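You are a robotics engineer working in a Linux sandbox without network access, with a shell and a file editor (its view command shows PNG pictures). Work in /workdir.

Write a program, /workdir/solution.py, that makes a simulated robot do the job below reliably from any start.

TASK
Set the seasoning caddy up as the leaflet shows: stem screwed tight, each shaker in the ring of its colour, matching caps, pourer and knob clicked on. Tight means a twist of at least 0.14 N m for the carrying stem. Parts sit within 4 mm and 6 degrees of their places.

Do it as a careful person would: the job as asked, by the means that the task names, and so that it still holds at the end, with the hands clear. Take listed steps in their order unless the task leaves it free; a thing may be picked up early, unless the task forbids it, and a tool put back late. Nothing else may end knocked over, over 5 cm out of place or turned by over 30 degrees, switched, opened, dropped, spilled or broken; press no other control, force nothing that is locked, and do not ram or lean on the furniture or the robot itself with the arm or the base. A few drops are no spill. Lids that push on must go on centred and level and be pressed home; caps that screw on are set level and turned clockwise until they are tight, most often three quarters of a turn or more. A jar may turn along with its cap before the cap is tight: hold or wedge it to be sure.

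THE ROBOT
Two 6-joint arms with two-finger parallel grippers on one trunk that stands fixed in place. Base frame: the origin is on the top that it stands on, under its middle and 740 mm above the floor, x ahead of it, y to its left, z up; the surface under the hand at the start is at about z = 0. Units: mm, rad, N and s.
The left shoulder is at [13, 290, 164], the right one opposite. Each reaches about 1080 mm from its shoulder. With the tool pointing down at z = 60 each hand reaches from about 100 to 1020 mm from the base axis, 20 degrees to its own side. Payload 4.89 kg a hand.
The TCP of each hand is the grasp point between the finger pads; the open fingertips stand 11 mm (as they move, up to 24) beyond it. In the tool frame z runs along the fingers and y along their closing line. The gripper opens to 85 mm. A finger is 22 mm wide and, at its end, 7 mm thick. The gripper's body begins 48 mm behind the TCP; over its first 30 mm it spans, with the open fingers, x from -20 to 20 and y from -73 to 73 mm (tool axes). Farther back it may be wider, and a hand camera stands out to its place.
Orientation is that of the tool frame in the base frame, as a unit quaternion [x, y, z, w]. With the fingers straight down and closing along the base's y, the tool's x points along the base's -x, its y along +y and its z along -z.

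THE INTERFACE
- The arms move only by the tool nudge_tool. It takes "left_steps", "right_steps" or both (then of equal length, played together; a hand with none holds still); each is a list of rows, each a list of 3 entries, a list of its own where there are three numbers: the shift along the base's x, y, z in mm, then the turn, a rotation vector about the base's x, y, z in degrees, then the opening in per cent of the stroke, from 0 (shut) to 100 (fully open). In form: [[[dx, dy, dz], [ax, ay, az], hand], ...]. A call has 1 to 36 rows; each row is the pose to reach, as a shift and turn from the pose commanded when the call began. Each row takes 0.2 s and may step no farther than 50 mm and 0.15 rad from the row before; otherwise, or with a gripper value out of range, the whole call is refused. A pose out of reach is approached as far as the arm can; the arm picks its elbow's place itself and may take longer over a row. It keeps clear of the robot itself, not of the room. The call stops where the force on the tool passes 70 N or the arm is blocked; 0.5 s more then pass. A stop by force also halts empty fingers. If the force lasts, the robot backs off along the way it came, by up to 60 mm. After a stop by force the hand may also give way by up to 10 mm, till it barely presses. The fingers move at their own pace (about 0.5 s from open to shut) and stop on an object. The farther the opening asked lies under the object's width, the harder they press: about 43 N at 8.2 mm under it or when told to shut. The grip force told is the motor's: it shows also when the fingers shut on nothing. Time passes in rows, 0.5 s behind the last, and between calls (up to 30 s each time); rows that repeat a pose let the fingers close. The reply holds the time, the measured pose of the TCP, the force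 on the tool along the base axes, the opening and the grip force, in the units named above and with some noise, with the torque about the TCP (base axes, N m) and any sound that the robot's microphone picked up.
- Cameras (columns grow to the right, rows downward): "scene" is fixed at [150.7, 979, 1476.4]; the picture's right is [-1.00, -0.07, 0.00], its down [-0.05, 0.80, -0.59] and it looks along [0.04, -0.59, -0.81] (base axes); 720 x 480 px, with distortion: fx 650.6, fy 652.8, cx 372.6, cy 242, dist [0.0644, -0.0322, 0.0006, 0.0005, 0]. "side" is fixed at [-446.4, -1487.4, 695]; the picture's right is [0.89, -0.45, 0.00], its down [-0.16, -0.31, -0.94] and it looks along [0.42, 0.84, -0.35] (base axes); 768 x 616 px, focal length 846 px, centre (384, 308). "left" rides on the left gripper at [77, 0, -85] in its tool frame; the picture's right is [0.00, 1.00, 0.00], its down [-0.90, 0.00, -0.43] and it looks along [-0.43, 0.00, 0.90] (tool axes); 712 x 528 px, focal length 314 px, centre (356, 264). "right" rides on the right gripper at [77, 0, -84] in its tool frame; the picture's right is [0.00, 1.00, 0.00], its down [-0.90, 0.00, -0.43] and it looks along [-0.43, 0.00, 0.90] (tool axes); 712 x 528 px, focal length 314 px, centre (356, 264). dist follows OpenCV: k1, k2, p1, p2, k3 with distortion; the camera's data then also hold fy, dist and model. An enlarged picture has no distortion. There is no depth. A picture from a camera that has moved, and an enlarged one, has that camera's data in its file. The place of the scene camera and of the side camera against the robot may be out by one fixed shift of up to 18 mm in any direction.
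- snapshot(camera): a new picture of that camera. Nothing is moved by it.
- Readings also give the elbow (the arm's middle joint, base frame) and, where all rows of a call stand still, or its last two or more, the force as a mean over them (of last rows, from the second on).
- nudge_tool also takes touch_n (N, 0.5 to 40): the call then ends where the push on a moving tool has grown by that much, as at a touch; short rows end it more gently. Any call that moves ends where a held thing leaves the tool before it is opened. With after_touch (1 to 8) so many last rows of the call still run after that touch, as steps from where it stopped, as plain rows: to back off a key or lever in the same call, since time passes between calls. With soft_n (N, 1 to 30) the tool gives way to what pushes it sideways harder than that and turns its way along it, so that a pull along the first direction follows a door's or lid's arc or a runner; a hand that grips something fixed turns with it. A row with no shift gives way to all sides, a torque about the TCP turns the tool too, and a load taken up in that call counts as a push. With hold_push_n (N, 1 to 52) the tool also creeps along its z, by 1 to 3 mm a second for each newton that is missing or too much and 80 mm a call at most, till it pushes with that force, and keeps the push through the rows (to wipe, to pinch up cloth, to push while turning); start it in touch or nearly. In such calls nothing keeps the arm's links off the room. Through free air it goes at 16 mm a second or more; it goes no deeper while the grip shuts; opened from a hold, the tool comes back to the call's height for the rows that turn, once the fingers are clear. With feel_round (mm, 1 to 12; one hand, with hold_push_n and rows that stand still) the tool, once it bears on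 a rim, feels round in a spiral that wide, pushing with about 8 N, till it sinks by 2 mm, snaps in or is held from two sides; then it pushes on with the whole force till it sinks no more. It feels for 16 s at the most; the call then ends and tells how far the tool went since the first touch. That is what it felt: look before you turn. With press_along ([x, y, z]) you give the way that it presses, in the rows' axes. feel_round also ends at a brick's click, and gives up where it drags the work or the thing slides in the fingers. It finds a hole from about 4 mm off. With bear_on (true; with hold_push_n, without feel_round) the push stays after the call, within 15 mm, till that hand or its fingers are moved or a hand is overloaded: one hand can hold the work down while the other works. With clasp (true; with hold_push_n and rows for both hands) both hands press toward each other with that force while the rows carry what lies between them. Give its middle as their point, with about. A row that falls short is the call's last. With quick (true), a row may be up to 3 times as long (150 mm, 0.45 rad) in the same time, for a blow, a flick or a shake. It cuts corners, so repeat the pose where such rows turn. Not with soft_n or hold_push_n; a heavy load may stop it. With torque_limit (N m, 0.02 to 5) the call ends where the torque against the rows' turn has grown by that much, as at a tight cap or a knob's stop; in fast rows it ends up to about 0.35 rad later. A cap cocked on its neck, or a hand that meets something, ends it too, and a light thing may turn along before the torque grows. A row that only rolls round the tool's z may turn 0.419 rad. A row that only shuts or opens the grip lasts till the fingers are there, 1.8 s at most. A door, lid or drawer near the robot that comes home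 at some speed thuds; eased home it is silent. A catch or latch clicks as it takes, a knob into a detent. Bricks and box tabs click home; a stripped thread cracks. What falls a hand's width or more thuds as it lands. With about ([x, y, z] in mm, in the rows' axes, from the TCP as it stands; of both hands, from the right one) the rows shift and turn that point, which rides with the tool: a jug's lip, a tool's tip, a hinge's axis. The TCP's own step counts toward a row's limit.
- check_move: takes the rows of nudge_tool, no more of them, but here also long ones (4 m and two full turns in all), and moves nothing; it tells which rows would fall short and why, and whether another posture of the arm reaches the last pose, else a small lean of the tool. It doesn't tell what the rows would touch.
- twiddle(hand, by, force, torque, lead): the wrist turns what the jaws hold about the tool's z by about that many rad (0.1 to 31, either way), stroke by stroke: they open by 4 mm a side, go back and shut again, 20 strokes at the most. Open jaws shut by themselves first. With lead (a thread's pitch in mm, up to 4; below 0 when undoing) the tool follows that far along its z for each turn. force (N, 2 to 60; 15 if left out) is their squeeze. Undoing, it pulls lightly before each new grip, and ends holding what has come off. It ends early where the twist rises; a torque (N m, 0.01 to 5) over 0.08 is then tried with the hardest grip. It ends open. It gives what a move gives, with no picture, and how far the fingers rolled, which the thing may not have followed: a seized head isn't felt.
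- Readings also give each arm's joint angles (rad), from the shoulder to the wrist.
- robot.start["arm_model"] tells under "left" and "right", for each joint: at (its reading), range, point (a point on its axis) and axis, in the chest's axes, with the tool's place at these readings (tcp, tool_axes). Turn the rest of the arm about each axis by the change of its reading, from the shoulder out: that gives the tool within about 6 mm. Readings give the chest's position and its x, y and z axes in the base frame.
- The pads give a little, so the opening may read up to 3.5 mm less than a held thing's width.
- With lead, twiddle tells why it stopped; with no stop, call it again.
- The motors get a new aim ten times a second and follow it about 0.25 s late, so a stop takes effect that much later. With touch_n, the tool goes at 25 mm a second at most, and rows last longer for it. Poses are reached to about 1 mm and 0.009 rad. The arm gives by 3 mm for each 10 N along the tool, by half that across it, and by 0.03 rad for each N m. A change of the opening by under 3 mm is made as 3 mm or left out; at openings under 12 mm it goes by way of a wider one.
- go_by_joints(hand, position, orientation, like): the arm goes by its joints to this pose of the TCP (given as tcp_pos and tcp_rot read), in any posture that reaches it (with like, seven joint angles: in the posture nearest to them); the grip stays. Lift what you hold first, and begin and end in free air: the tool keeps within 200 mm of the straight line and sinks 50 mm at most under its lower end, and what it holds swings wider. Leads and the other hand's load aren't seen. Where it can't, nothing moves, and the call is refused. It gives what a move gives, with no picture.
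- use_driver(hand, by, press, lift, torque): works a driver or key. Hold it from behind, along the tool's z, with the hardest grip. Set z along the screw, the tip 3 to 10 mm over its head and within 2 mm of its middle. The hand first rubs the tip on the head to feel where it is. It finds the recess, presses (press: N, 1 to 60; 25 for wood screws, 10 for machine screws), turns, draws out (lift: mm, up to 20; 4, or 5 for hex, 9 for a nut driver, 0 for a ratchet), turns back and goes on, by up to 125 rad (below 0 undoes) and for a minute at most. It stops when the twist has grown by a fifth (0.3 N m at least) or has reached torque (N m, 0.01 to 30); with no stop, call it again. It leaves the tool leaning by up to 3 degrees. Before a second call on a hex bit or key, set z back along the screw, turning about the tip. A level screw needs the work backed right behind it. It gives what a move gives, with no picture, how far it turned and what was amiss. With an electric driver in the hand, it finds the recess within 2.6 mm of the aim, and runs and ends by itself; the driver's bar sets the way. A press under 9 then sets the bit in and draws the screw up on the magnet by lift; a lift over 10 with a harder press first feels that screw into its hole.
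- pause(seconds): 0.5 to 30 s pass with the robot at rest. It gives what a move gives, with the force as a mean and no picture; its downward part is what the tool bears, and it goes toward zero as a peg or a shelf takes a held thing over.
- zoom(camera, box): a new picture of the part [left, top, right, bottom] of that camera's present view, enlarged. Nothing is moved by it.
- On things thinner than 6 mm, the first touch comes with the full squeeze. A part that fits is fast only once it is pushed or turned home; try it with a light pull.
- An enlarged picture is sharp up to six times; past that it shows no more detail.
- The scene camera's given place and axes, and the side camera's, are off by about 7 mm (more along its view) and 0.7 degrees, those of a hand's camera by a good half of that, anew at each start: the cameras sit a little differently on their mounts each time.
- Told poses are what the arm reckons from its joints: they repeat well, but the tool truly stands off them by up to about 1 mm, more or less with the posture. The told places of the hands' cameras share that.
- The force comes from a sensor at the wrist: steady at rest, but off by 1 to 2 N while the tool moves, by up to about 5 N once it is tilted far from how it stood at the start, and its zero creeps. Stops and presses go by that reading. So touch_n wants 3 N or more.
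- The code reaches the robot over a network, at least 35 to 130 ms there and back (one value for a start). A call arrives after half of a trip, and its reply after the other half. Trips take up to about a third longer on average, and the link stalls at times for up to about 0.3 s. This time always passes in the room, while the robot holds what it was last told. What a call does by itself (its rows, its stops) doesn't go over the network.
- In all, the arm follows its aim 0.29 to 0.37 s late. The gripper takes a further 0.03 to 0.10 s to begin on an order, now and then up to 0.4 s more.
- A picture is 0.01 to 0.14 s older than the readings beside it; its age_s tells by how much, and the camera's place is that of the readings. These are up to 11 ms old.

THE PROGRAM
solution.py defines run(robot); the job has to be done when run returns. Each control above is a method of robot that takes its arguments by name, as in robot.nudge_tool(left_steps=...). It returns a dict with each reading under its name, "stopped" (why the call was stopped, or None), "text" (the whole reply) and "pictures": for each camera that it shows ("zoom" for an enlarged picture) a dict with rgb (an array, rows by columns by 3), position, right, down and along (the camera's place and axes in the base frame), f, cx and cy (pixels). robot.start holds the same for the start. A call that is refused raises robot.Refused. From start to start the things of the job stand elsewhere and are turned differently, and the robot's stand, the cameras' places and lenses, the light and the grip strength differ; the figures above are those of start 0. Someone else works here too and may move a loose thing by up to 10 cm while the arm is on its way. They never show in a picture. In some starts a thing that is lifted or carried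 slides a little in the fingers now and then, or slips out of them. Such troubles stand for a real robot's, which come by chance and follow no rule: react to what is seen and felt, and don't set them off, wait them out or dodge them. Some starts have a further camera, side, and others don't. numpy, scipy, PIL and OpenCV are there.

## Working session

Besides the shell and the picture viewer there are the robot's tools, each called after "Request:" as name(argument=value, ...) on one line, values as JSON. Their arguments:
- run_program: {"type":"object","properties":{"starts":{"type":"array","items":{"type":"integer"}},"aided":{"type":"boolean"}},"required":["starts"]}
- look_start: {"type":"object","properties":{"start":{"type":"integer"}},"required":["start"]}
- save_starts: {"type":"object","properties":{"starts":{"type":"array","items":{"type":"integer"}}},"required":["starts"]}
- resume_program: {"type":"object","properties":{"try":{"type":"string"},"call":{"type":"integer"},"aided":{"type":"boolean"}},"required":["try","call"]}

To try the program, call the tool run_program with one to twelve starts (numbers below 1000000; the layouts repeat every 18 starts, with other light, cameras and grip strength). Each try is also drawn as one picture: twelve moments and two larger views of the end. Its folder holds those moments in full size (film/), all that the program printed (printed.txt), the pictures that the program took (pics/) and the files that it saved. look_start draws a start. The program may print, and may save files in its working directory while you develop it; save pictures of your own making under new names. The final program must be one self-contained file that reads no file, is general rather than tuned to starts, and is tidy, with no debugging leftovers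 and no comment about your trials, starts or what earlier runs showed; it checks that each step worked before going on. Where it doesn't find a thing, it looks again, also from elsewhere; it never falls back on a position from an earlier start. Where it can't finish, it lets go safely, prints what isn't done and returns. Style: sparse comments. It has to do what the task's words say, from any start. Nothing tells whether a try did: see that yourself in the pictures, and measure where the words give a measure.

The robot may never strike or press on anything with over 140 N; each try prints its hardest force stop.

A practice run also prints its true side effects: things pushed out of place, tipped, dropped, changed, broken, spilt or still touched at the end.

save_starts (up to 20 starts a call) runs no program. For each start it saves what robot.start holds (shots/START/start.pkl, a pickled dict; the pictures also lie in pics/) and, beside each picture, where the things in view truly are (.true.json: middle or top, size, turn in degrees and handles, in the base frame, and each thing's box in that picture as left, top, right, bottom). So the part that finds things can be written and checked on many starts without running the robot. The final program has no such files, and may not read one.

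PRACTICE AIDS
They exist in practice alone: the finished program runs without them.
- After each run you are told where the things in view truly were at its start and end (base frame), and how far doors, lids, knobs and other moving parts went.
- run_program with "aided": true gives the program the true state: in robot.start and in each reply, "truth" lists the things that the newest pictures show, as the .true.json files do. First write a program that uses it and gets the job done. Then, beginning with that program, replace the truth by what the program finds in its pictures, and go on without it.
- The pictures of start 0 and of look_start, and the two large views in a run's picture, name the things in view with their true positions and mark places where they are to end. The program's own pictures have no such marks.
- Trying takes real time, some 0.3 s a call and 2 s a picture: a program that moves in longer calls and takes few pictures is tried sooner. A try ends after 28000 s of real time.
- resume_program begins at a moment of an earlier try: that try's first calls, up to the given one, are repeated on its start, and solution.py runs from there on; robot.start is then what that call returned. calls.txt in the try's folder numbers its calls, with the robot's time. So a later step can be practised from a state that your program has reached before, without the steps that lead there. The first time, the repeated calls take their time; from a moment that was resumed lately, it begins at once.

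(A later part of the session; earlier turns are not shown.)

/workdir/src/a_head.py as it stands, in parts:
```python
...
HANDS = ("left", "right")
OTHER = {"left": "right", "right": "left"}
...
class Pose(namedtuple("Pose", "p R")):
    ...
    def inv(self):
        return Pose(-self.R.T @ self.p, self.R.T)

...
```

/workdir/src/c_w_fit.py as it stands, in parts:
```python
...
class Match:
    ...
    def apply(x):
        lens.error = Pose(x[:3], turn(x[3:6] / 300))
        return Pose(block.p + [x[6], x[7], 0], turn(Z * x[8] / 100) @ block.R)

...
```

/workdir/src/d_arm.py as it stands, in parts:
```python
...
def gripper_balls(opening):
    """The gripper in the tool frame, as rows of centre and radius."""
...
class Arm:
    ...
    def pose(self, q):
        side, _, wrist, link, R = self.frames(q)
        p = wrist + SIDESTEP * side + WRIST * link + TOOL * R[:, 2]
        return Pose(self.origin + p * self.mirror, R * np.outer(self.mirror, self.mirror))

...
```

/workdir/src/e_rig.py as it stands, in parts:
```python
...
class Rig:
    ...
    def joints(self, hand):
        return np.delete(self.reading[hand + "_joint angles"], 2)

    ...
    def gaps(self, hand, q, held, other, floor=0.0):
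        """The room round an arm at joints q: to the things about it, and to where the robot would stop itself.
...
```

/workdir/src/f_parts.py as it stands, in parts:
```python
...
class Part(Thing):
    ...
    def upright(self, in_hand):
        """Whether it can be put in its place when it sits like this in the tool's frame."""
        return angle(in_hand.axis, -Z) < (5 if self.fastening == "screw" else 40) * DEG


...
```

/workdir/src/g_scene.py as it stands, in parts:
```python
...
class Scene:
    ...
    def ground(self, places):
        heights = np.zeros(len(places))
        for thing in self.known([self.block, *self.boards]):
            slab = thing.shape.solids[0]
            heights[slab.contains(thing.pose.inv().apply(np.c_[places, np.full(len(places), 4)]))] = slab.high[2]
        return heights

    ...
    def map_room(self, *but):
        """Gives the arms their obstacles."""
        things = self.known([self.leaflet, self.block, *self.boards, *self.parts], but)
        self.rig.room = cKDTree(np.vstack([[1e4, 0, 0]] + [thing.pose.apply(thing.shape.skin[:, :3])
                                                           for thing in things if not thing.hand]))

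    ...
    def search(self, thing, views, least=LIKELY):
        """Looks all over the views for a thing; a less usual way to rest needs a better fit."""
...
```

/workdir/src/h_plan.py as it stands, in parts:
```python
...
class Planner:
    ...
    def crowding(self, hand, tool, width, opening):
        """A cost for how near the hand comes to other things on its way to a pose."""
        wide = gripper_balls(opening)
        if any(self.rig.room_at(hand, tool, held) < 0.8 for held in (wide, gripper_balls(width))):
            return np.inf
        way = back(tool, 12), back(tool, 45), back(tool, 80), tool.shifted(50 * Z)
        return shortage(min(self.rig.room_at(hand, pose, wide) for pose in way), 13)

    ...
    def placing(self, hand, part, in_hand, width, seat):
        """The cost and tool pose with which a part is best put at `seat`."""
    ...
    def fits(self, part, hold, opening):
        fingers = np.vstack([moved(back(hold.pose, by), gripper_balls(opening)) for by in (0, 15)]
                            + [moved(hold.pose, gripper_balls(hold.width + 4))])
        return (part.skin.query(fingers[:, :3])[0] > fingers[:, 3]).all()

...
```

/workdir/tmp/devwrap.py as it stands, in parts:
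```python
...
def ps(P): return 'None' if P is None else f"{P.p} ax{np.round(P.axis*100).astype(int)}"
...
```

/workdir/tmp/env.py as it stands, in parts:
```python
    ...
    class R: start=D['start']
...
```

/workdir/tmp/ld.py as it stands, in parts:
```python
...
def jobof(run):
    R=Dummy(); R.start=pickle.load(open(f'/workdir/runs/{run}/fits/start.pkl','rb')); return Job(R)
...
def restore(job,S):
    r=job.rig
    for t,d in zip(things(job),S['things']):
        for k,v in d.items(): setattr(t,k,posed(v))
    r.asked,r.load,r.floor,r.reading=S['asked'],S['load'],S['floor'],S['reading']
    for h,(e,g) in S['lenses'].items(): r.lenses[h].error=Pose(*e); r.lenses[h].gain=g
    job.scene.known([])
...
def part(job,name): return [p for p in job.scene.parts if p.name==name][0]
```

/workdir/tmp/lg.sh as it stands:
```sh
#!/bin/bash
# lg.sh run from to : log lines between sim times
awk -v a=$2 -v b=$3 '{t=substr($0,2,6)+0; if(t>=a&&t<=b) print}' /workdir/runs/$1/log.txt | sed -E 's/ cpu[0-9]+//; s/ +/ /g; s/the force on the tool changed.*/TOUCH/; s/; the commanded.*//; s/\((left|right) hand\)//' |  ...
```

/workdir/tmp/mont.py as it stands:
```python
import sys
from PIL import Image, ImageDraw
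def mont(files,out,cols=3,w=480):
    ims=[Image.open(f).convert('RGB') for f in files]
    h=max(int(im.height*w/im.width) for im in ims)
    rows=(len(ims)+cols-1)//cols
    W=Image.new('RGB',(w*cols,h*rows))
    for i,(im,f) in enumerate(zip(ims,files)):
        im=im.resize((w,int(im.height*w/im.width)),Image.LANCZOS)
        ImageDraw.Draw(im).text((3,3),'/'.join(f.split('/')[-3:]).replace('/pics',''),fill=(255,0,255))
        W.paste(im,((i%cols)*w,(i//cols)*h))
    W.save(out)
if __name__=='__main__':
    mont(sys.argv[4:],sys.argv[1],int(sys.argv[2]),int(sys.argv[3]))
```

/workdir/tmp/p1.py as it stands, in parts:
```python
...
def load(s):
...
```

```bash
cd /workdir && tmp/lg.sh 016_start62 900 1400 150 | head -90
```

```text
[ 901.9 #445] ~ pourer q0.48 d[-0.4 0.1 -0.1] 0.2deg
[ 901.9 #445] ~ pourer q0.48 d[-0.1 0. 0.1] 0.1deg
[ 901.9 #445] aim pourer goal [370. -31.7 150.6] seat [-0.5 -0.7 -0.1] in_hand [-1.1 -0.1 44.7] ax[ -2 1 -100] baseq0.48 shown0.80
[ 909.1 #449] . l {'touch_n': 4} pos[370.7, -32.1, 149.8] F[1.5, -0.5, 2.8] w20.4 
[ 910.5 #450] lean left [ -0. -0. -12.] -> z149.5 F[ 0.9 0.5 11.5]
[ 911.9 #451] lean left [ -0. -0. -12.] -> z149.3 F[ 0.8 1.2 20.7]
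[ 913.2 #452] lean left [-0. -0. -3.1] -> z149.3 F[ 0.5 1.8 23.3]
[ 914.6 #453] lean left [-1. 2.3 20.5] -> z149.6 F[ 2.3 -0.3 7.9]
[ 914.6 #453] insert pourer short -1.0 side [ 0.8 -0.3]
[ 918.5 #456] ~ pourer q0.40 d[ 0.3 -0.9 0.6] 0.5deg
[ 918.5 #456] sighting pourer q0.40 True views1
[ 918.5 #456] press pourer
[ 928.4 #462] . l {'touch_n': 4} pos[372.4, -30.2, 159.7] F[0.5, -0.9, 1.1] w14.1 row 14 : TOUCH
[ 929.7 #463] lean left [ -0. -0. -12.] -> z159.2 F[-0.7 -0.3 8.6]
[ 931.1 #464] lean left [ -0. -0. -12.] -> z158.7 F[-1.7 -0.2 17.5]
[ 933.3 #465] . l {} pos[373.2, -31.5, 158.1] F[-6.0, 1.5, 34.3] w12.8 snap
[ 933.3 #465] lean left [ -0. -0. -12.] -> z158.1 F[-6. 1.5 34.3]
[ 934.4 #466] . l {} pos[371.2, -29.9, 158.6] F[1.2, -1.1, 1.3] w14.5 row 3 : the held thing left the tool
[ 934.4 #466] lean left [-6.5 2.4 33.2] -> z158.6 F[ 1.2 -1.1 1.3]
[ 936.6 #468] ~ pourer q0.49 d[ 0.6 -1.2 -1.3] 0.5deg
[ 936.6 #468] sighting pourer q0.49 True views1
[ 936.6 #468] pick scoop
[ 936.6 #468] access scoop right w32 op56 tilt6 lean15
[ 957.5 #474] ~ scoop q0.65 d[-0.6 -1.1 -0.9] 1.7deg
[ 959.5 #476] ~ scoop q0.62 d[ 0.4 -0.5 0.7] 0.4deg
[ 959.5 #476] ~ scoop q0.67 d[-0.4 0.4 -0.8] 0.5deg
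[ 966.3 #480] . r {'touch_n': 6} pos[212.5, 378.1, 56.2] F[0.0, 0.8, -0.1] w56.1 
[ 970.3 #482] place scoop
[ 970.3 #482] hand_over scoop
[ 970.3 #483] ~ scoop q0.47 d[-3.2 0.8 -0.3] 0.9deg
[ 970.3 #483] ~ scoop q0.47 d[-0.2 0.2 0.1] 0.5deg
[ 979.3 #486] ~ scoop q0.53 d[-0.7 1.5 -0.8] 1.5deg
[ 979.3 #486] ~ scoop q0.53 d[-0.1 0. -0.1] 0.1deg
[ 991.2 #490] ~ scoop q0.39 d[ 0.2 -2.7 0.8] 0.4deg
[ 995.3 #492] . l {'touch_n': 6} pos[292.0, -133.4, 199.0] F[1.0, 1.5, 2.8] w32.3 
[ 998.1 #494] TROUBLE in hand_over scoop : the fingers did not get the part
[ 998.1 #494] recover 
[ 999.9 #495] place scoop
[ 999.9 #495] hand_over scoop
[ 999.9 #496] ~ scoop q0.45 d[ 0.3 -3.3 -3.1] 9.4deg
[ 999.9 #496] ~ scoop q0.47 d[-0.4 0.4 -1.6] 1.3deg
[1008.6 #500] ~ scoop q0.49 d[ 0.1 0.1 -0.7] 0.4deg
[1008.6 #500] ~ scoop q0.49 d[ 0. -0. 0.1] 0.1deg
[1012.0 #503] ~ scoop q0.37 d[ 0.7 -2.9 0.7] 0.7deg
[1018.5 #507] . l {'touch_n': 6} pos[319.9, 137.1, 187.8] F[0.8, -0.3, 0.4] w32.3 
[1024.2 #510] place scoop
[1024.2 #510] hand_over scoop
[1024.2 #511] ~ scoop q0.44 d[-2.8 1.1 2.2] 1.4deg
[1024.2 #511] ~ scoop q0.44 d[-0.4 0. 0.2] 0.2deg
[1032.7 #515] ~ scoop q0.44 d[ 0.3 0.2 -0.3] 0.2deg
[1032.7 #515] ~ scoop q0.47 d[0.3 0.7 0.2] 0.3deg
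[1036.5 #518] ~ scoop q0.62 d[-0.3 -1.9 -1.4] 0.7deg
[1043.2 #522] . r {'touch_n': 6} pos[391.9, -147.9, 180.6] F[0.6, 0.9, -0.7] w52.1 
[1048.8 #525] place scoop
[1048.8 #525] hand_over scoop
[1048.8 #526] ~ scoop q0.54 d[ 2.4 4.9 -0.1] 2.6deg
[1048.8 #526] ~ scoop q0.54 d[ 0. 0.1 -0.1] 0.0deg
[1052.6 #529] ~ scoop q0.52 d[ 0.2 -0.8 0.5] 0.5deg
[1052.6 #529] ~ scoop q0.51 d[0. 0. 0.] 0.0deg
[1056.4 #532] ~ scoop q0.36 d[-0.1 -2.9 0.2] 0.1deg
[1063.1 #536] . l {'touch_n': 6} pos[377.4, -126.1, 164.9] F[0.5, 1.9, 3.1] w32.3 
[1065.8 #538] TROUBLE in hand_over scoop : the fingers did not get the part
[1065.8 #538] recover 
[1067.6 #539] place scoop
[1067.6 #539] hand_over scoop
[1067.6 #540] ~ scoop q0.45 d[ 0.4 -2.8 -0.5] 4.4deg
[1067.6 #540] ~ scoop q0.49 d[ 0.9 0.7 -3.5] 6.1deg
[1074.2 #544] ~ scoop q0.48 d[ 0.4 0.8 -1.1] 0.5deg
[1074.2 #544] ~ scoop q0.48 d[ 0.2 0. -0.2] 0.2deg
[1079.0 #547] ~ scoop q0.37 d[ 0.1 -2.9 0.9] 1.0deg
[1083.1 #549] . l {'touch_n': 6} pos[328.6, -46.4, 182.1] F[0.8, -1.5, -0.3] w31.5 
[1088.0 #552] place scoop
[1088.0 #552] hand_over scoop
[1088.0 #553] ~ scoop q0.46 d[ 0.5 -0.4 0.1] 2.1deg
[1088.0 #553] ~ scoop q0.44 d[1.1 2.5 1.5] 0.9deg
[1092.0 #556] ~ scoop q0.44 d[0.2 2.2 0.9] 0.7deg
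[1092.0 #556] ~ scoop q0.43 d[0.1 0.5 0.2] 0.3deg
[1095.3 #559] ~ scoop q0.66 d[-0.5 -3.1 -2.4] 2.2deg
[1099.7 #561] . r {'touch_n': 6} pos[354.7, -166.7, 180.3] F[-0.3, 1.0, -0.3] w52.5 
[1105.3 #564] place scoop
[1105.3 #564] hand_over scoop
[1105.3 #565] ~ scoop q0.57 d[5.4 4.7 1. ] 9.4deg
[1105.3 #565] ~ scoop q0.58 d[-0. 0. -0.] 0.1deg
[1105.3 #565] set_down scoop
[1114.2 #567] . r {'touch_n': 4} pos[418.5, -216.1, 66.7] F[0.0, 1.7, -0.2] w30.4 row 13 : TOUCH
[1117.7 #569] STOPPED
```

```bash
cd /workdir && cat > tmp/w3.py <<'E'
exec(open('/workdir/tmp/ld.py').read())
run,n=sys.argv[1],int(sys.argv[2])
job=jobof(run); restore(job,pickle.load(open(f'/workdir/runs/{run}/fits/state_{n}.pkl','rb')))
rig,sc,pl=job.rig,job.scene,job.planner
p=part(job,'scoop'); sc.map_room(p)
B=sc.block.pose; print('block',B.p,np.degrees(np.arctan2(B.R[1,0],B.R[0,0])),'scoop',p.pose.p,np.degrees(np.arctan2(p.pose.R[1,0],p.pose.R[0,0])),p.pose.axis)
seat=B@p.seat
for i,h in enumerate(p.holds):
    if not p.upright(h.pose.inv()) or not pl.fits(p,h,h.width+11): continue
    out=[]
    for hand in HANDS:
        c=pl.placing(hand,p,h.pose.inv(),h.width,seat)[0]
        tool=seat@h.pose; q=rig.arms[hand].joints(tool)
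        g=rig.gaps(hand,q,gripper_balls(h.width+11),rig.arms[OTHER[hand]].column) if q is not None else None
        t2=p.pose@h.pose
        out.append((c,g,pl.crowding(hand,t2,h.width,h.width+14) if pl.fits(p,h,h.width+14) else -1))
    if any(o[0]<np.inf for o in out) : print(i,h.width,h.pose.p,'x',h.pose.R[:,0],'z',h.pose.axis,*[f"| {c:.1f} {g} pick {k:.1f}" for c,g,k in out])
E
python3 tmp/w3.py 016_start62 468; sed -n 1,200p src/b_shapes.py | grep -n -i -A8 scoop
```

```text
block [279.74  13.26  -0.  ] -42.28224644925608 scoop [214.13 379.93   9.84] -142.20291830697172 [-0.16  0.    0.99]
1 32 [ 5.67  0.   47.17] x [-0.97  0.    0.26] z [-0.26  0.   -0.97] | 1.4 [  5.61 215.68] pick inf | 1.4 [  5.61 247.53] pick inf
11 32 [-4.01 -4.01 47.17] x [-0.68 -0.68 -0.26] z [ 0.18  0.18 -0.97] | 1.5 [  5.64 176.8 ] pick inf | 1.5 [  5.64 182.75] pick inf
30 32 [ 0.    0.   45.13] x [ 0.87 -0.5   0.  ] z [ 0.  0. -1.] | 6.3 [  3.91 211.42] pick inf | 5.8 [  3.91 211.43] pick inf
32 32 [ 4.91 -2.84 47.17] x [ 0.84 -0.48 -0.26] z [-0.22  0.13 -0.97] | 1.5 [  5.44 197.82] pick inf | 0.9 [  5.44 247.71] pick inf
33 32 [ 0.    0.   45.13] x [ 0.97 -0.26  0.  ] z [ 0.  0. -1.] | 3.3 [  4.67 211.42] pick inf | 2.3 [  4.67 211.43] pick inf
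35 32 [ 5.48 -1.47 47.17] x [ 0.93 -0.25 -0.26] z [-0.25  0.07 -0.97] | inf None pick inf | 2.9 [  4.37 248.84] pick inf
38 32 [ 5.67 -0.   47.17] x [ 0.97 -0.   -0.26] z [-0.26  0.   -0.97] | inf None pick inf | 1.8 [  5.61 247.53] pick inf
46 32 [-4.01 -4.01 47.17] x [0.68 0.68 0.26] z [ 0.18  0.18 -0.97] | 1.9 [  5.64 176.8 ] pick inf | 2.0 [  5.64 182.75] pick inf
66 32 [ 0.    0.   45.13] x [-0.87  0.5   0.  ] z [ 0.  0. -1.] | 3.1 [  4.67 211.42] pick inf | 3.0 [  4.67 211.43] pick inf
69 32 [ 0.    0.   45.13] x [-0.97  0.26  0.  ] z [ 0.  0. -1.] | 2.1 [  4.67 211.42] pick inf | 2.1 [  4.67 211.43] pick inf
70 32 [ 5.48 -1.47 47.17] x [-0.93  0.25  0.26] z [-0.25  0.07 -0.97] | 2.6 [  4.37 206.73] pick inf | 2.6 [  4.37 248.84] pick inf
192 12 [35.    0.   46.69] x [-1.  0.  0.] z [ 0.  0. -1.] | 4.4 [  1.68 211.42] pick inf | 4.4 [  1.68 211.43] pick inf
195 12 [35.    0.   46.69] x [ 1. -0.  0.] z [ 0.  0. -1.] | inf None pick inf | 4.7 [  1.68 211.43] pick inf
206 12 [44.45  0.   48.7 ] x [-0.97  0.   -0.26] z [ 0.26  0.   -0.97] | 2.0 [  4.98 206.35] pick inf | 1.9 [  4.98 170.76] pick inf
208 12 [44.45  0.   48.7 ] x [ 0.97 -0.    0.26] z [ 0.26 -0.   -0.97] | inf None pick inf | 2.3 [  4.98 170.76] pick inf
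217 12 [67.55  0.   48.7 ] x [-0.97  0.    0.26] z [-0.26  0.   -0.97] | 1.5 [  4.41 215.27] pick inf | 1.4 [  4.41 245.79] pick inf
221 12 [67.55 -0.   48.7 ] x [ 0.97 -0.   -0.26] z [-0.26  0.   -0.97] | inf None pick inf | 1.8 [  4.41 245.79] pick inf
155:SCOOP = Shape(Lathe((0.5, 15.5), (1.5, 16), (31.5, 16)), Slab((15, -5.9, 22.3), (85.8, 5.9, 31.5)),
156-              Lathe((0.5, 5.5), (22, 5.5), centre=(78, 0)), hollow=Lathe((2.5, 13.4), (33, 13.4)),
157-              marks=[circle(13, 32), circle(13, 3)], paint=[("metal", 0, 32)])
158-LEAFLET = Shape(Slab((-210, 0, 0), (210, 297, 2)), paint=[("white", 1.5, 2)])
159-BOARD = Shape(Slab((-120, -120, 0), (120, 120, 8)), paint=[("white", 7.5, 8)])
160-PEG_BOARD = Shape(Slab((-125, -120, 0), (125, 120, 8)), Lathe((8, 2.5), (18, 2.5), centre=(-80, 70)),
161-                  Lathe((8, 4.5), (18, 4.5), centre=(0, 70)), Lathe((8, 10), (26, 10), centre=(80, 70)),
162-                  marks=[circle(6.5, 26, (80, 70))], paint=[("white", 7.5, 8)])
163-
```

```bash
cd /workdir && tmp/lg.sh 016_start65 880 975 150 | head -60; python3 tmp/w3.py 016_start65 $(grep -m1 'pick scoop' runs/016_start65/log.txt | sed -E 's/.*#([0-9]+) .*/\1/') | cut -c1-170
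```

```text
[ 890.4 #473] ~ scoop q0.59 d[-1.3 -0.9 0.1] 2.5deg
[ 892.5 #475] ~ scoop q0.63 d[0.1 0. 1. ] 1.2deg
[ 892.5 #475] ~ scoop q0.63 d[ 0.3 -0.2 0.3] 0.5deg
[ 899.1 #479] . r {'touch_n': 6} pos[177.0, 332.9, 56.8] F[-0.3, -0.3, 1.5] w56.1 
[ 903.1 #481] place scoop
[ 911.1 #484] ~ scoop q0.41 d[ -5.5 4.3 -11.3] 28.4deg
[ 911.1 #484] ~ scoop q0.39 d[-0.9 0.8 0.1] 2.8deg
[ 911.1 #484] aim scoop goal [192.2 -62.3 52.6] seat [ 0.1 -0. -0.2] in_hand [18.3 0.6 39.9] ax[-72 0 -69]
[ 911.1 #484] hand_over scoop
[ 911.1 #485] ~ scoop q0.39 d[-0.2 0.2 0.3] 0.0deg
[ 911.1 #485] ~ scoop q0.39 d[-0.1 0.1 0.1] 0.0deg
[ 922.4 #488] ~ scoop q0.39 d[-0.6 1.2 -0.6] 0.7deg
[ 922.4 #488] ~ scoop q0.43 d[-0.8 1.4 0.8] 3.3deg
[ 922.4 #488] TROUBLE in hand_over scoop : the scoop slid in the fingers
[ 922.4 #488] recover 
[ 922.4 #488] hand_over scoop
[ 922.4 #489] ~ scoop q0.44 d[ 0. -0.1 0.2] 0.4deg
[ 922.4 #489] ~ scoop q0.43 d[-0. 0. 0.1] 0.2deg
[ 927.9 #492] ~ scoop q0.38 d[-0.2 -1.2 -0.9] 1.2deg
[ 927.9 #492] ~ scoop q0.35 d[-0. -0.7 -0.3] 1.6deg
[ 927.9 #492] ~ scoop q0.36 d[ 0. 0.3 -0.5] 0.8deg
[ 937.9 #495] ~ scoop q0.43 d[ 1.4 -1.4 -0.8] 0.8deg
[ 944.3 #499] . l {'touch_n': 6} pos[534.0, 24.7, 192.0] F[-0.3, 2.1, 4.2] w31.9 
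[ 947.1 #501] TROUBLE in hand_over scoop : the fingers did not get the part
[ 947.1 #501] recover 
[ 948.8 #502] hand_over scoop
[ 948.8 #503] ~ scoop q0.28 d[ 1. -4.6 1.2] 3.6deg
[ 948.8 #503] ~ scoop q0.32 d[ 0.6 -2.2 0.6] 0.5deg
[ 948.8 #503] ~ scoop q0.30 d[ 0.2 -0.3 0.1] 0.1deg
[ 955.0 #506] ~ scoop q0.31 d[-9. 3.1 4.1] 14.2deg
[ 955.0 #506] ~ scoop q0.30 d[-0.4 0.1 -0.1] 0.3deg
[ 955.0 #506] ~ scoop q0.30 d[-0.2 -0. -0.1] 0.1deg
[ 959.6 #509] ~ scoop q0.27 d[-1.4 0.9 0.9] 0.6deg
[ 966.0 #513] . l {'touch_n': 6} pos[408.1, -117.8, 178.2] F[-0.8, -0.1, -0.4] w32.3 
[ 968.5 #515] TROUBLE in hand_over scoop : the fingers did not get the part
[ 968.5 #515] recover 
[ 970.3 #516] hand_over scoop
[ 970.3 #517] ~ scoop q0.31 d[ 5.6 -2.6 2.3] 2.8deg
[ 970.3 #517] ~ scoop q0.32 d[ 1.4 -0.6 0.5] 0.4deg
[ 970.3 #517] ~ scoop q0.31 d[ 0.8 -0.1 0.3] 0.3deg
block [240.85 -24.99  -0.  ] -79.03911189827758 scoop [174.46 331.94   8.  ] 93.92062486818195 [-0.01  0.11  0.99]
1 32 [ 5.67  0.   47.17] x [-0.97  0.    0.26] z [-0.26  0.   -0.97] | 1.6 [  5.61 199.01] pick inf | 1.5 [  5.61 140.1 ] pick inf
11 32 [-4.01 -4.01 47.17] x [-0.68 -0.68 -0.26] z [ 0.18  0.18 -0.97] | 1.8 [ 5.64 34.95] pick inf | 1.6 [ 5.64 34.95] pick 0.0
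30 32 [ 0.    0.   45.13] x [ 0.87 -0.5   0.  ] z [ 0.  0. -1.] | 6.1 [  3.91 165.74] pick inf | 5.7 [  3.91 165.74] pick inf
32 32 [ 4.91 -2.84 47.17] x [ 0.84 -0.48 -0.26] z [-0.22  0.13 -0.97] | 1.2 [  5.44 172.57] pick inf | 0.8 [  5.44 103.05] pick inf
33 32 [ 0.    0.   45.13] x [ 0.97 -0.26  0.  ] z [ 0.  0. -1.] | 2.7 [  4.67 168.13] pick inf | 2.2 [  4.67 168.13] pick inf
35 32 [ 5.48 -1.47 47.17] x [ 0.93 -0.25 -0.26] z [-0.25  0.07 -0.97] | 3.4 [  4.37 190.49] pick inf | 2.7 [  4.37 115.2 ] pick inf
38 32 [ 5.67 -0.   47.17] x [ 0.97 -0.   -0.26] z [-0.26  0.   -0.97] | 2.7 [  5.61 199.01] pick inf | 1.6 [  5.61 140.1 ] pick inf
46 32 [-4.01 -4.01 47.17] x [0.68 0.68 0.26] z [ 0.18  0.18 -0.97] | 1.9 [  5.64 128.99] pick inf | 1.8 [  5.64 128.99] pick inf
66 32 [ 0.    0.   45.13] x [-0.87  0.5   0.  ] z [ 0.  0. -1.] | 3.1 [  4.67 165.74] pick inf | 3.6 [  4.67 165.74] pick inf
69 32 [ 0.    0.   45.13] x [-0.97  0.26  0.  ] z [ 0.  0. -1.] | 2.2 [  4.67 168.13] pick inf | 2.2 [  4.67 168.13] pick inf
70 32 [ 5.48 -1.47 47.17] x [-0.93  0.25  0.26] z [-0.25  0.07 -0.97] | 2.7 [  4.37 186.05] pick inf | 2.7 [  4.37 115.2 ] pick inf
192 12 [35.    0.   46.69] x [-1.  0.  0.] z [ 0.  0. -1.] | 4.6 [  1.68 211.43] pick inf | 4.5 [  1.68 211.42] pick inf
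195 12 [35.    0.   46.69] x [ 1. -0.  0.] z [ 0.  0. -1.] | 5.7 [  1.68 211.43] pick inf | 4.6 [  1.68 211.42] pick inf
206 12 [44.45  0.   48.7 ] x [-0.97  0.   -0.26] z [ 0.26  0.   -0.97] | 2.1 [  4.98 225.53] pick inf | 2.1 [  4.98 179.46] pick inf
208 12 [44.45  0.   48.7 ] x [ 0.97 -0.    0.26] z [ 0.26 -0.   -0.97] | 3.1 [  4.98 225.53] pick inf | 2.1 [  4.98 152.21] pick inf
217 12 [67.55  0.   48.7 ] x [-0.97  0.    0.26] z [-0.26  0.   -0.97] | 1.6 [  4.41 200.19] pick inf | 1.5 [ 4.41 62.36] pick inf
221 12 [67.55 -0.   48.7 ] x [ 0.97 -0.   -0.26] z [-0.26  0.   -0.97] | 2.8 [  4.41 200.19] pick inf | 1.7 [ 4.41 62.36] pick inf
```

```bash
cd /workdir && tmp/lg.sh 016_start60 755 900 150 | head -70
```

```text
[ 756.1 #380] . l {'hold_push_n': 10, 'feel_round': 5} pos[315.6, -83.5, 60.5] F[0.4, -0.9, -0.5] w30.4 row 8 : it sank and bears again, or is held fr
[ 757.4 #381] lean left [-0.1 -0.6 0.9] -> z60.5 F[ 0.2 -0.7 -0.8]
[ 757.4 #381] insert scoop short 1.7 side [-4.1 -1.4]
[ 761.0 #384] ~ scoop q0.40 d[-3.1 -0.3 4.6] 2.0deg
[ 761.0 #384] sighting scoop q0.40 False views1
[ 770.2 #389] ~ scoop q0.49 d[-3.3 5.5 -0.9] 3.6deg
[ 770.2 #389] sighting scoop q0.49 False views3
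[ 770.2 #389] press scoop
[ 780.0 #395] . l {'touch_n': 4} pos[363.9, -87.0, 81.1] F[0.8, -0.7, 0.2] w13.6 row 10 : TOUCH
[ 781.4 #396] lean left [ -0. -0. -10.] -> z81.0 F[ 1.1 -0.3 8. ]
[ 782.7 #397] lean left [-0. -0. -2.2] -> z81.0 F[1.2 0.1 8.2]
[ 784.1 #398] lean left [0.4 0.8 8. ] -> z80.9 F[ 0.8 -0.1 4. ]
[ 786.1 #400] ~ scoop q0.28 d[1. 3.3 0.2] 2.3deg
[ 786.1 #400] sighting scoop q0.28 True views1
[ 794.5 #405] ~ scoop q0.67 d[-1.1 4.3 6.4] 7.6deg
[ 794.5 #405] sighting scoop q0.67 False views3
[ 794.5 #405] TROUBLE in press scoop : the scoop did not go home
[ 794.5 #405] recover 
[ 794.5 #405] pick scoop
[ 794.5 #405] access scoop right w32 op56 tilt15 lean15
[ 808.1 #410] ~ scoop q0.52 d[-2.6 7. 1.8] 7.3deg
[ 808.1 #410] access scoop right w32 op56 tilt8 lean15
[ 810.6 #412] ~ scoop q0.52 d[0.9 0.9 0.2] 5.3deg
[ 810.6 #412] access scoop right w32 op56 tilt8 lean15
[ 814.2 #414] ~ scoop q0.58 d[0.2 0. 0.3] 5.0deg
[ 814.2 #414] access scoop left w12 op26 tilt9 lean15
[ 822.0 #418] ~ scoop q0.61 d[ 0.2 -1.2 0.3] 1.8deg
[ 824.1 #420] ~ scoop q0.63 d[-0. 0.2 1.2] 1.4deg
[ 824.1 #420] ~ scoop q0.68 d[ 0.1 -0.2 0.5] 0.6deg
[ 831.0 #424] . l {'touch_n': 6} pos[386.6, -87.6, 68.1] F[0.8, -0.4, -0.6] w26.4 
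[ 834.3 #426] place scoop
[ 835.9 #428] ~ scoop q0.69 d[ 1.7 -0.8 5.8] 4.0deg
[ 835.9 #428] ~ scoop q0.69 d[-0. -0.1 0.1] 0.2deg
[ 835.9 #428] aim scoop goal [392.8 -92.6 52.4] seat [-0. 0. -0.2] in_hand [50.6 -0.3 60.4] ax[ 33 1 -95]
[ 835.9 #428] hand_over scoop
[ 835.9 #429] ~ scoop q0.70 d[-0.1 -0. -0.5] 0.2deg
[ 835.9 #429] ~ scoop q0.70 d[-0. -0. -0.] 0.0deg
[ 835.9 #429] set_down scoop
[ 843.5 #431] . l {'touch_n': 4} pos[380.8, -233.4, 49.0] F[1.2, -0.6, -0.2] w14.0 row 15 : TOUCH
[ 847.0 #433] pick scoop
[ 847.0 #433] access scoop right w12 op36 tilt15 lean15
[ 856.9 #437] ~ scoop q0.63 d[ 0.5 0.8 -0.5] 0.6deg
[ 859.1 #439] ~ scoop q0.62 d[ 0.1 0.1 -0.3] 0.2deg
[ 859.1 #439] ~ scoop q0.66 d[ 0.4 -0.1 0. ] 0.2deg
[ 865.8 #443] . r {'touch_n': 6} pos[381.3, -232.6, 57.6] F[-0.6, 2.2, -0.3] w35.6 
[ 869.1 #445] place scoop
[ 871.5 #447] ~ scoop q0.46 d[ 2.4 -0.4 1. ] 0.8deg
[ 871.5 #447] ~ scoop q0.47 d[ 0.6 -0.1 0.4] 0.2deg
[ 871.5 #447] aim scoop goal [391.7 -91.9 58.5] seat [-0.1 0.1 -0.2] in_hand [-49.6 -0.7 62.9] ax[-28 0 -96]
[ 874.4 #449] ~ scoop q0.44 d[ 3.4 -0.2 2. ] 1.3deg
[ 874.4 #449] ~ scoop q0.44 d[ 0.7 -0.2 0.4] 0.3deg
[ 874.4 #449] aim scoop goal [387.9 -91.9 55.4] seat [-0.4 0.4 -0.2] in_hand [-45.7 -0.8 60.2] ax[-30 -1 -95]
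[ 879.6 #453] . r {'touch_n': 4} pos[387.4, -91.9, 79.6] F[0.2, 2.1, -0.4] w14.0 row 3 : TOUCH
[ 897.8 #454] . r {'hold_push_n': 10, 'feel_round': 5} pos[394.9, -94.1, 62.1] F[0.3, 2.4, 0.2] w14.0 row 8 : it sank and bears again, or is held from
[ 899.2 #455] lean right [0.1 0.3 0.6] -> z62.1 F[-0.4 2.1 -0.3]
```

```bash
cd /workdir && for d in runs/013_start* runs/016_start*; do n=$(grep -n -m1 'pick scoop' $d/log.txt | cut -d: -f1); [ -z "$n" ] && continue; echo "== $d"; tail -n +$n $d/log.txt | grep -E 'access|aim scoop|insert|sighting scoop|TROUBLE|set_down|feel_round|press scoop' | sed -E 's/^\[ *([0-9]+)\.[0-9] #([0-9]+) cpu[0-9]+\] */#\2 /; s/ +/ /g; s/goal \[[^]]*\] seat \[[^]]*\]//; s/ scoop//; s/\. . \{.hold_push.*/FEEL/' | head -7 | tr '\n' ';' | cut -c1-400; echo; done
```

```text
== runs/013_start37
#390 access left w12 op36 tilt10 lean15;#404 aim  in_hand [53.9 -0. 64.9] ax[ 19 0 -98];#406 aim  in_hand [55. 0.1 64.3] ax[ 16 0 -99];#409 FEEL;#410 insert short -10.5 side [-0.5 -1.2];#413 sighting q0.58 True views1;#418 sighting q0.58 False views2;

== runs/013_start38
#446 access left w12 op36 tilt15 lean15;#459 aim  in_hand [49.4 -0.1 61.8] ax[ 39 1 -92];#460 set_down;#465 access right w32 op56 tilt0 lean0;#481 aim  in_hand [ 0.6 0.4 44.6] ax[ -1 0 -100];#483 aim  in_hand [ 1.1 0.6 43.9] ax[ 0 0 -100];#487 insert short -0.3 side [0.3 0.2];

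== runs/013_start40
#434 access left w32 op56 tilt14 lean15;#447 aim  in_hand [ 5.6 0.3 48.8] ax[-25 -1 -97];#449 aim  in_hand [ 5.5 0.3 48.9] ax[-24 -1 -97];#451 insert short -0.8 side [ 0.2 -0. ];#454 sighting q0.61 True views1;#459 sighting q0.62 True views2;

== runs/013_start43
#430 access left w12 op36 tilt15 lean15;#443 TROUBLE in travel left : the left arm did not arrive: None;#445 aim  in_hand [50.4 0.4 61.8] ax[ 36 1 -93];#446 set_down;#452 access left w32 op56 tilt0 lean0;#454 TROUBLE in travel left : the right arm did not arrive: None;#455 access left w12 op36 tilt15 lean15;

== runs/013_start46
#553 access left w32 op56 tilt16 lean15;#568 aim  in_hand [ 5.8 0.1 46.8] ax[-22 -1 -98];#570 aim  in_hand [ 5.3 0.4 48.1] ax[-22 -3 -97];#574 insert short -0.7 side [ 0.2 -0.3];#577 sighting q0.63 True views1;#582 sighting q0.60 False views2;

== runs/013_start48
#402 access left w12 op36 tilt14 lean15;#416 aim  in_hand [-52.1 0.9 64.6] ax[-27 0 -96];#418 aim  in_hand [-52.3 0.9 64.6] ax[-26 0 -97];#422 insert short 0.5 side [-0.1 0.6];#425 sighting q0.57 True views1;#430 sighting q0.59 False views2;

== runs/013_start50
#411 access left w12 op36 tilt9 lean15;#425 aim  in_hand [48. 0.2 63. ] ax[ 40 2 -91];#426 set_down;#430 access left w32 op56 tilt15 lean15;#444 aim  in_hand [ 4.9 -0.4 46.8] ax[-22 1 -98];#446 aim  in_hand [ 4.8 -0.1 47.1] ax[-21 2 -98];#450 insert short 0.3 side [-0. 0.3];

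== runs/016_start54
#392 access right w12 op36 tilt8 lean15;#407 aim  in_hand [57.1 0.8 35.5] ax[-26 -2 -97];#409 aim  in_hand [56.7 1.1 35.5] ax[-25 -3 -97];#413 insert short 0.0 side [-0.1 -0.2];#416 sighting q0.68 True views1;#421 sighting q0.61 True views2;

== runs/016_start57
#454 access right w12 op36 tilt11 lean15;#468 aim  in_hand [54.1 1.4 63.6] ax[ 27 1 -96];#470 aim  in_hand [54.1 1.3 63.9] ax[ 27 1 -96];#474 insert short -0.0 side [0.3 0.1];#477 sighting q0.63 True views1;#482 sighting q0.59 False views2;

== runs/016_start60
#360 access left w32 op56 tilt15 lean15;#373 aim  in_hand [ 3.9 -0.9 48.3] ax[-27 2 -96];#375 aim  in_hand [ 3.9 -0.8 47.6] ax[-26 2 -96];#380 FEEL;#381 insert short 1.7 side [-4.1 -1.4];#384 sighting q0.40 False views1;#389 sighting q0.49 False views3;

== runs/016_start61
#411 access left w12 op36 tilt16 lean15;#424 aim  in_hand [52.7 0.2 65.6] ax[ 26 0 -97];#426 aim  in_hand [52.9 -0.2 65.1] ax[ 26 0 -96];#430 insert short -0.0 side [ 0.2 -0.1];#433 sighting q0.60 True views1;#438 sighting q0.60 False views2;

== runs/016_start62
#468 access right w32 op56 tilt6 lean15;#494 TROUBLE in hand_over : the fingers did not get the part;#538 TROUBLE in hand_over : the fingers did not get the part;#565 set_down;

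== runs/016_start65
#467 access right w32 op56 tilt11 lean15;#484 aim  in_hand [18.3 0.6 39.9] ax[-72 0 -69];#488 TROUBLE in hand_over : the scoop slid in the fingers;#501 TROUBLE in hand_over : the fingers did not get the part;#515 TROUBLE in hand_over : the fingers did not get the part;#530 TROUBLE in hand_over : the fingers did not get the part;#544 TROUBLE in hand_over : the fingers did not get the part;

== runs/016_start67
#372 access left w12 op36 tilt12 lean15;#384 aim  in_hand [51.8 0.7 67.6] ax[ 27 -1 -96];#386 aim  in_hand [51.9 0.7 66.3] ax[ 28 -1 -96];#388 insert short 0.3 side [0.4 0.5];#391 sighting q0.60 True views1;#396 sighting q0.59 False views2;

== runs/016_start69
#488 access left w12 op36 tilt7 lean15;#501 aim  in_hand [51.9 1.1 63.9] ax[ 26 -2 -96];#503 aim  in_hand [51.8 1.3 63.4] ax[ 27 -3 -96];#507 insert short -0.1 side [-0.1 -0.1];#510 sighting q0.67 True views1;#515 sighting q0.62 False views2;

== runs/016_start70
#477 access left w32 op56 tilt1 lean0;#489 TROUBLE in travel left : it slipped out of the fingers;#497 access left w32 op56 tilt15 lean15;#510 aim  in_hand [ 6. 0.4 47.2] ax[-22 0 -97];#512 aim  in_hand [ 6.1 0.4 47.1] ax[-23 0 -97];#516 insert short 0.8 side [-0.4 0.1];#519 sighting q0.60 True views1;

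== runs/016_start71
#394 access right w12 op36 tilt15 lean15;#408 aim  in_hand [-51.6 1. 64.6] ax[-27 1 -96];#410 aim  in_hand [-50.9 0.8 64. ] ax[-27 0 -96];#414 insert short 1.1 side [-0.3 0.1];#417 sighting q0.66 True views1;#422 sighting q0.56 False views2;
```

```bash
cd /workdir && ls runs/016_start65/fits | grep -E '^04(7[0-9]|8[0-9]|9[0-9])_.*scoop' | tr '\n' ' '; python3 tmp/mont.py tmp/m.png 3 520 $(ls runs/016_start65/fits/04{75,84,88,95}_*scoop.jpg | awk -F_ '{k=$2 $3; a[substr($0,1,26)]=$0} END{for(k in a) print a[k]}' | sort) $(ls runs/016_start62/fits/04{90,86}_*scoop.jpg | awk '{a[substr($0,1,26)]=$0} END{for(k in a) print a[k]}' | sort)
```

```text
0473_129_scoop.jpg 0475_130_scoop.jpg 0475_131_scoop.jpg 0484_132_scoop.jpg 0484_133_scoop.jpg 0485_134_scoop.jpg 0485_135_scoop.jpg 0488_136_scoop.jpg 0488_137_scoop.jpg 0489_138_scoop.jpg 0489_139_scoop.jpg 0492_140_scoop.jpg 0492_141_scoop.jpg 0492_142_scoop.jpg 0495_143_scoop.jpg 
```

View /workdir/tmp/m.png

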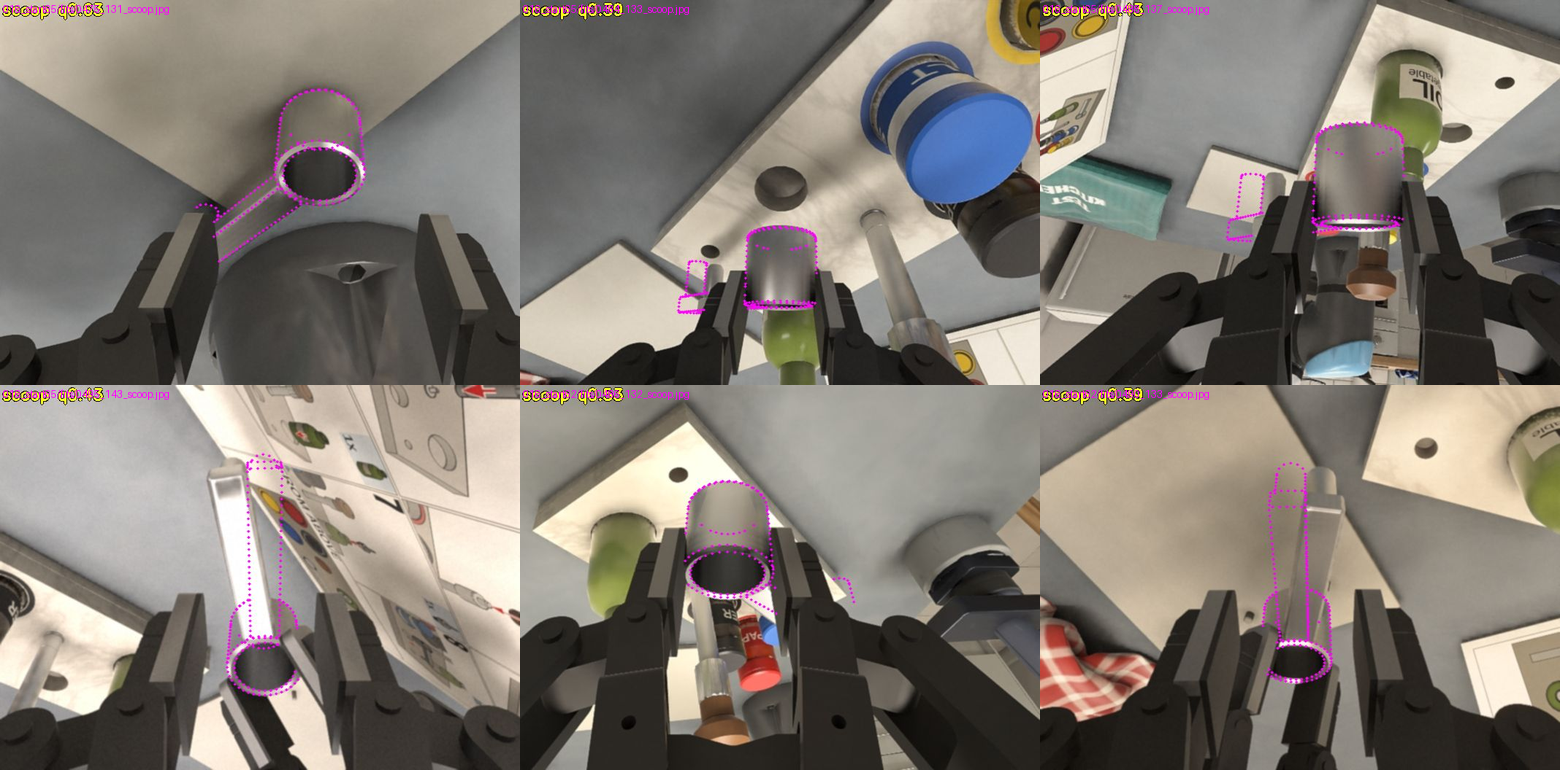

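```bash
cd /workdir && grep -n "RESTING\|PINCHED\|^FREE\|^SEATED\|^FLAT" src/c_*.py | head; cat > tmp/w4.py <<'E'
exec(open('/workdir/tmp/ld.py').read())
for d in sorted(glob.glob('/workdir/runs/01[36]_start*')):
    run=os.path.basename(d); L=open(d+'/log.txt').read()
    m=re.search(r'#(\d+) cpu\d+\] *place scoop',L)
    if not m: continue
    try: job=jobof(run); restore(job,pickle.load(open(f'{d}/fits/state_{m[1]}.pkl','rb')))
    except Exception as e: print(run,e); continue
    p=part(job,'scoop'); o=p.origin; sc=job.scene
    pts=o.apply([[0,0,0],[78,0,0]]); B=sc.boards[0].pose
    loc=B.inv().apply(pts)
    a=re.search(r'aim scoop.*in_hand (.*)',L)
    print(run,'z cup,foot',pts[:,2],'ground',sc.ground(pts[:,:2]),'edge dist',120-np.abs(loc[:,:2]).max(1),'roll',np.degrees(o.R[2,1]).round(1),'planned',ps(p.in_hand) if 0 else (p.in_hand.p,np.round(p.in_hand.axis*100)),'seen',a and a[1])
E
python3 tmp/w4.py | sed -E 's/array//g; s/ +/ /g'
```

```text
src/c_w_fit.py:4:FREE = np.array([8, 8, 8, 0.2, 0.2, 0.2])
src/c_w_fit.py:5:RESTING = np.array([8, 8, 1.5, 0.06, 0.06, 0.2])
src/c_w_fit.py:6:FLAT = np.array([8, 8, 0.01, 1e-4, 1e-4, 0.2])
src/c_w_fit.py:7:PINCHED = np.array([4, 0.5, 4, 0.01, 0.12, 0.05])
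src/c_w_fit.py:8:SEATED = np.array([2, 2, 0.7, 0.003, 0.003, 0.01])
013_start37 z cup,foot [-0.72 -4.16] ground [0. 8.] edge dist [-58.56 3.13] roll 1.5 planned (([52.64, 0. , 64.52]), ([ 26., 0., -97.])) seen [53.9 -0. 64.9] ax[ 19 0 -98]
013_start38 z cup,foot [ 6.63 -4.41] ground [0. 8.] edge dist [-2.53 9.33] roll 1.6 planned (([52.64, 0. , 64.52]), ([ 26., 0., -97.])) seen [49.4 -0.1 61.8] ax[ 39 1 -92]
013_start40 z cup,foot [0.28 1.63] ground [0. 0.] edge dist [-56.37 -74.54] roll -0.2 planned (([ 6.73, 0. , 47.03]), ([-26., 0., -97.])) seen [ 5.6 0.3 48.8] ax[-25 -1 -97]
013_start43 z cup,foot [ -1.29 -10.89] ground [0. 0.] edge dist [-66.48 -53.33] roll 3.4 planned (([52.64, 0. , 64.52]), ([ 26., 0., -97.])) seen [50.4 0.4 61.8] ax[ 36 1 -93]
013_start46 z cup,foot [-0.24 3.73] ground [0. 0.] edge dist [ -85.13 -114.92] roll -0.2 planned (([ 6.73, 0. , 47.03]), ([-26., 0., -97.])) seen [ 5.8 0.1 46.8] ax[-22 -1 -98]
013_start48 z cup,foot [-0.21 0.35] ground [0. 0.] edge dist [-91.92 -56.37] roll -0.2 planned (([-52.64, 0. , 64.52]), ([-26., 0., -97.])) seen [-52.1 0.9 64.6] ax[-27 0 -96]
013_start50 z cup,foot [-1.27 -6.53] ground [0. 8.] edge dist [-32.45 45.12] roll 2.0 planned (([52.64, 0. , 64.52]), ([ 26., 0., -97.])) seen [48. 0.2 63. ] ax[ 40 2 -91]
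016_start54 z cup,foot [9.7 0.45] ground [8. 0.] edge dist [ 15.43 -61.91] roll -1.1 planned (([55.54, 0. , 35.53]), ([-26., 0., -97.])) seen [57.1 0.8 35.5] ax[-26 -2 -97]
016_start57 z cup,foot [0.47 5.93] ground [0. 8.] edge dist [-37.58 29.94] roll -0.9 planned (([52.64, 0. , 64.52]), ([ 26., 0., -97.])) seen [54.1 1.4 63.6] ax[ 27 1 -96]
016_start60 z cup,foot [7.91 7.54] ground [8. 8.] edge dist [26.43 16.49] roll -0.5 planned (([ 6.73, -0. , 47.03]), ([-26., 0., -97.])) seen [ 3.9 -0.9 48.3] ax[-27 2 -96]
016_start61 z cup,foot [ 0.45 -0.45] ground [0. 0.] edge dist [-63.39 -49.94] roll -0.1 planned (([52.64, 0. , 64.52]), ([ 26., 0., -97.])) seen [52.7 0.2 65.6] ax[ 26 0 -97]
016_start62 z cup,foot [8.74 0.04] ground [8. 0.] edge dist [ 9.81 -50.79] roll 4.0 planned (([ 6.73, 0. , 47.03]), ([-26., 0., -97.])) seen None
016_start65 z cup,foot [9.28 0.86] ground [8. 0.] edge dist [ 18.49 -13.01] roll 1.5 planned (([ 6.73, -0. , 47.03]), ([-26., 0., -97.])) seen [18.3 0.6 39.9] ax[-72 0 -69]
016_start67 z cup,foot [8.71 7.56] ground [8. 8.] edge dist [ 8.93 31.98] roll -0.1 planned (([52.64, 0. , 64.52]), ([ 26., 0., -97.])) seen [51.8 0.7 67.6] ax[ 27 -1 -96]
016_start69 z cup,foot [0.48 6.1 ] ground [0. 8.] edge dist [-30.45 25.37] roll 0.4 planned (([52.64, 0. , 64.52]), ([ 26., 0., -97.])) seen [51.9 1.1 63.9] ax[ 26 -2 -96]
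016_start70 z cup,foot [-0.31 -0.47] ground [0. 0.] edge dist [-93.18 -54.26] roll -0.4 planned (([ 0. , 0. , 45.13]), ([ 0., 0., -100.])) seen [ 6. 0.4 47.2] ax[-22 0 -97]
016_start71 z cup,foot [7.77 7.55] ground [0. 8.] edge dist [-0.11 9.83] roll 0.6 planned (([-52.64, 0. , 64.52]), ([-26., 0., -97.])) seen [-51.6 1. 64.6] ax[-27 1 -96]
```

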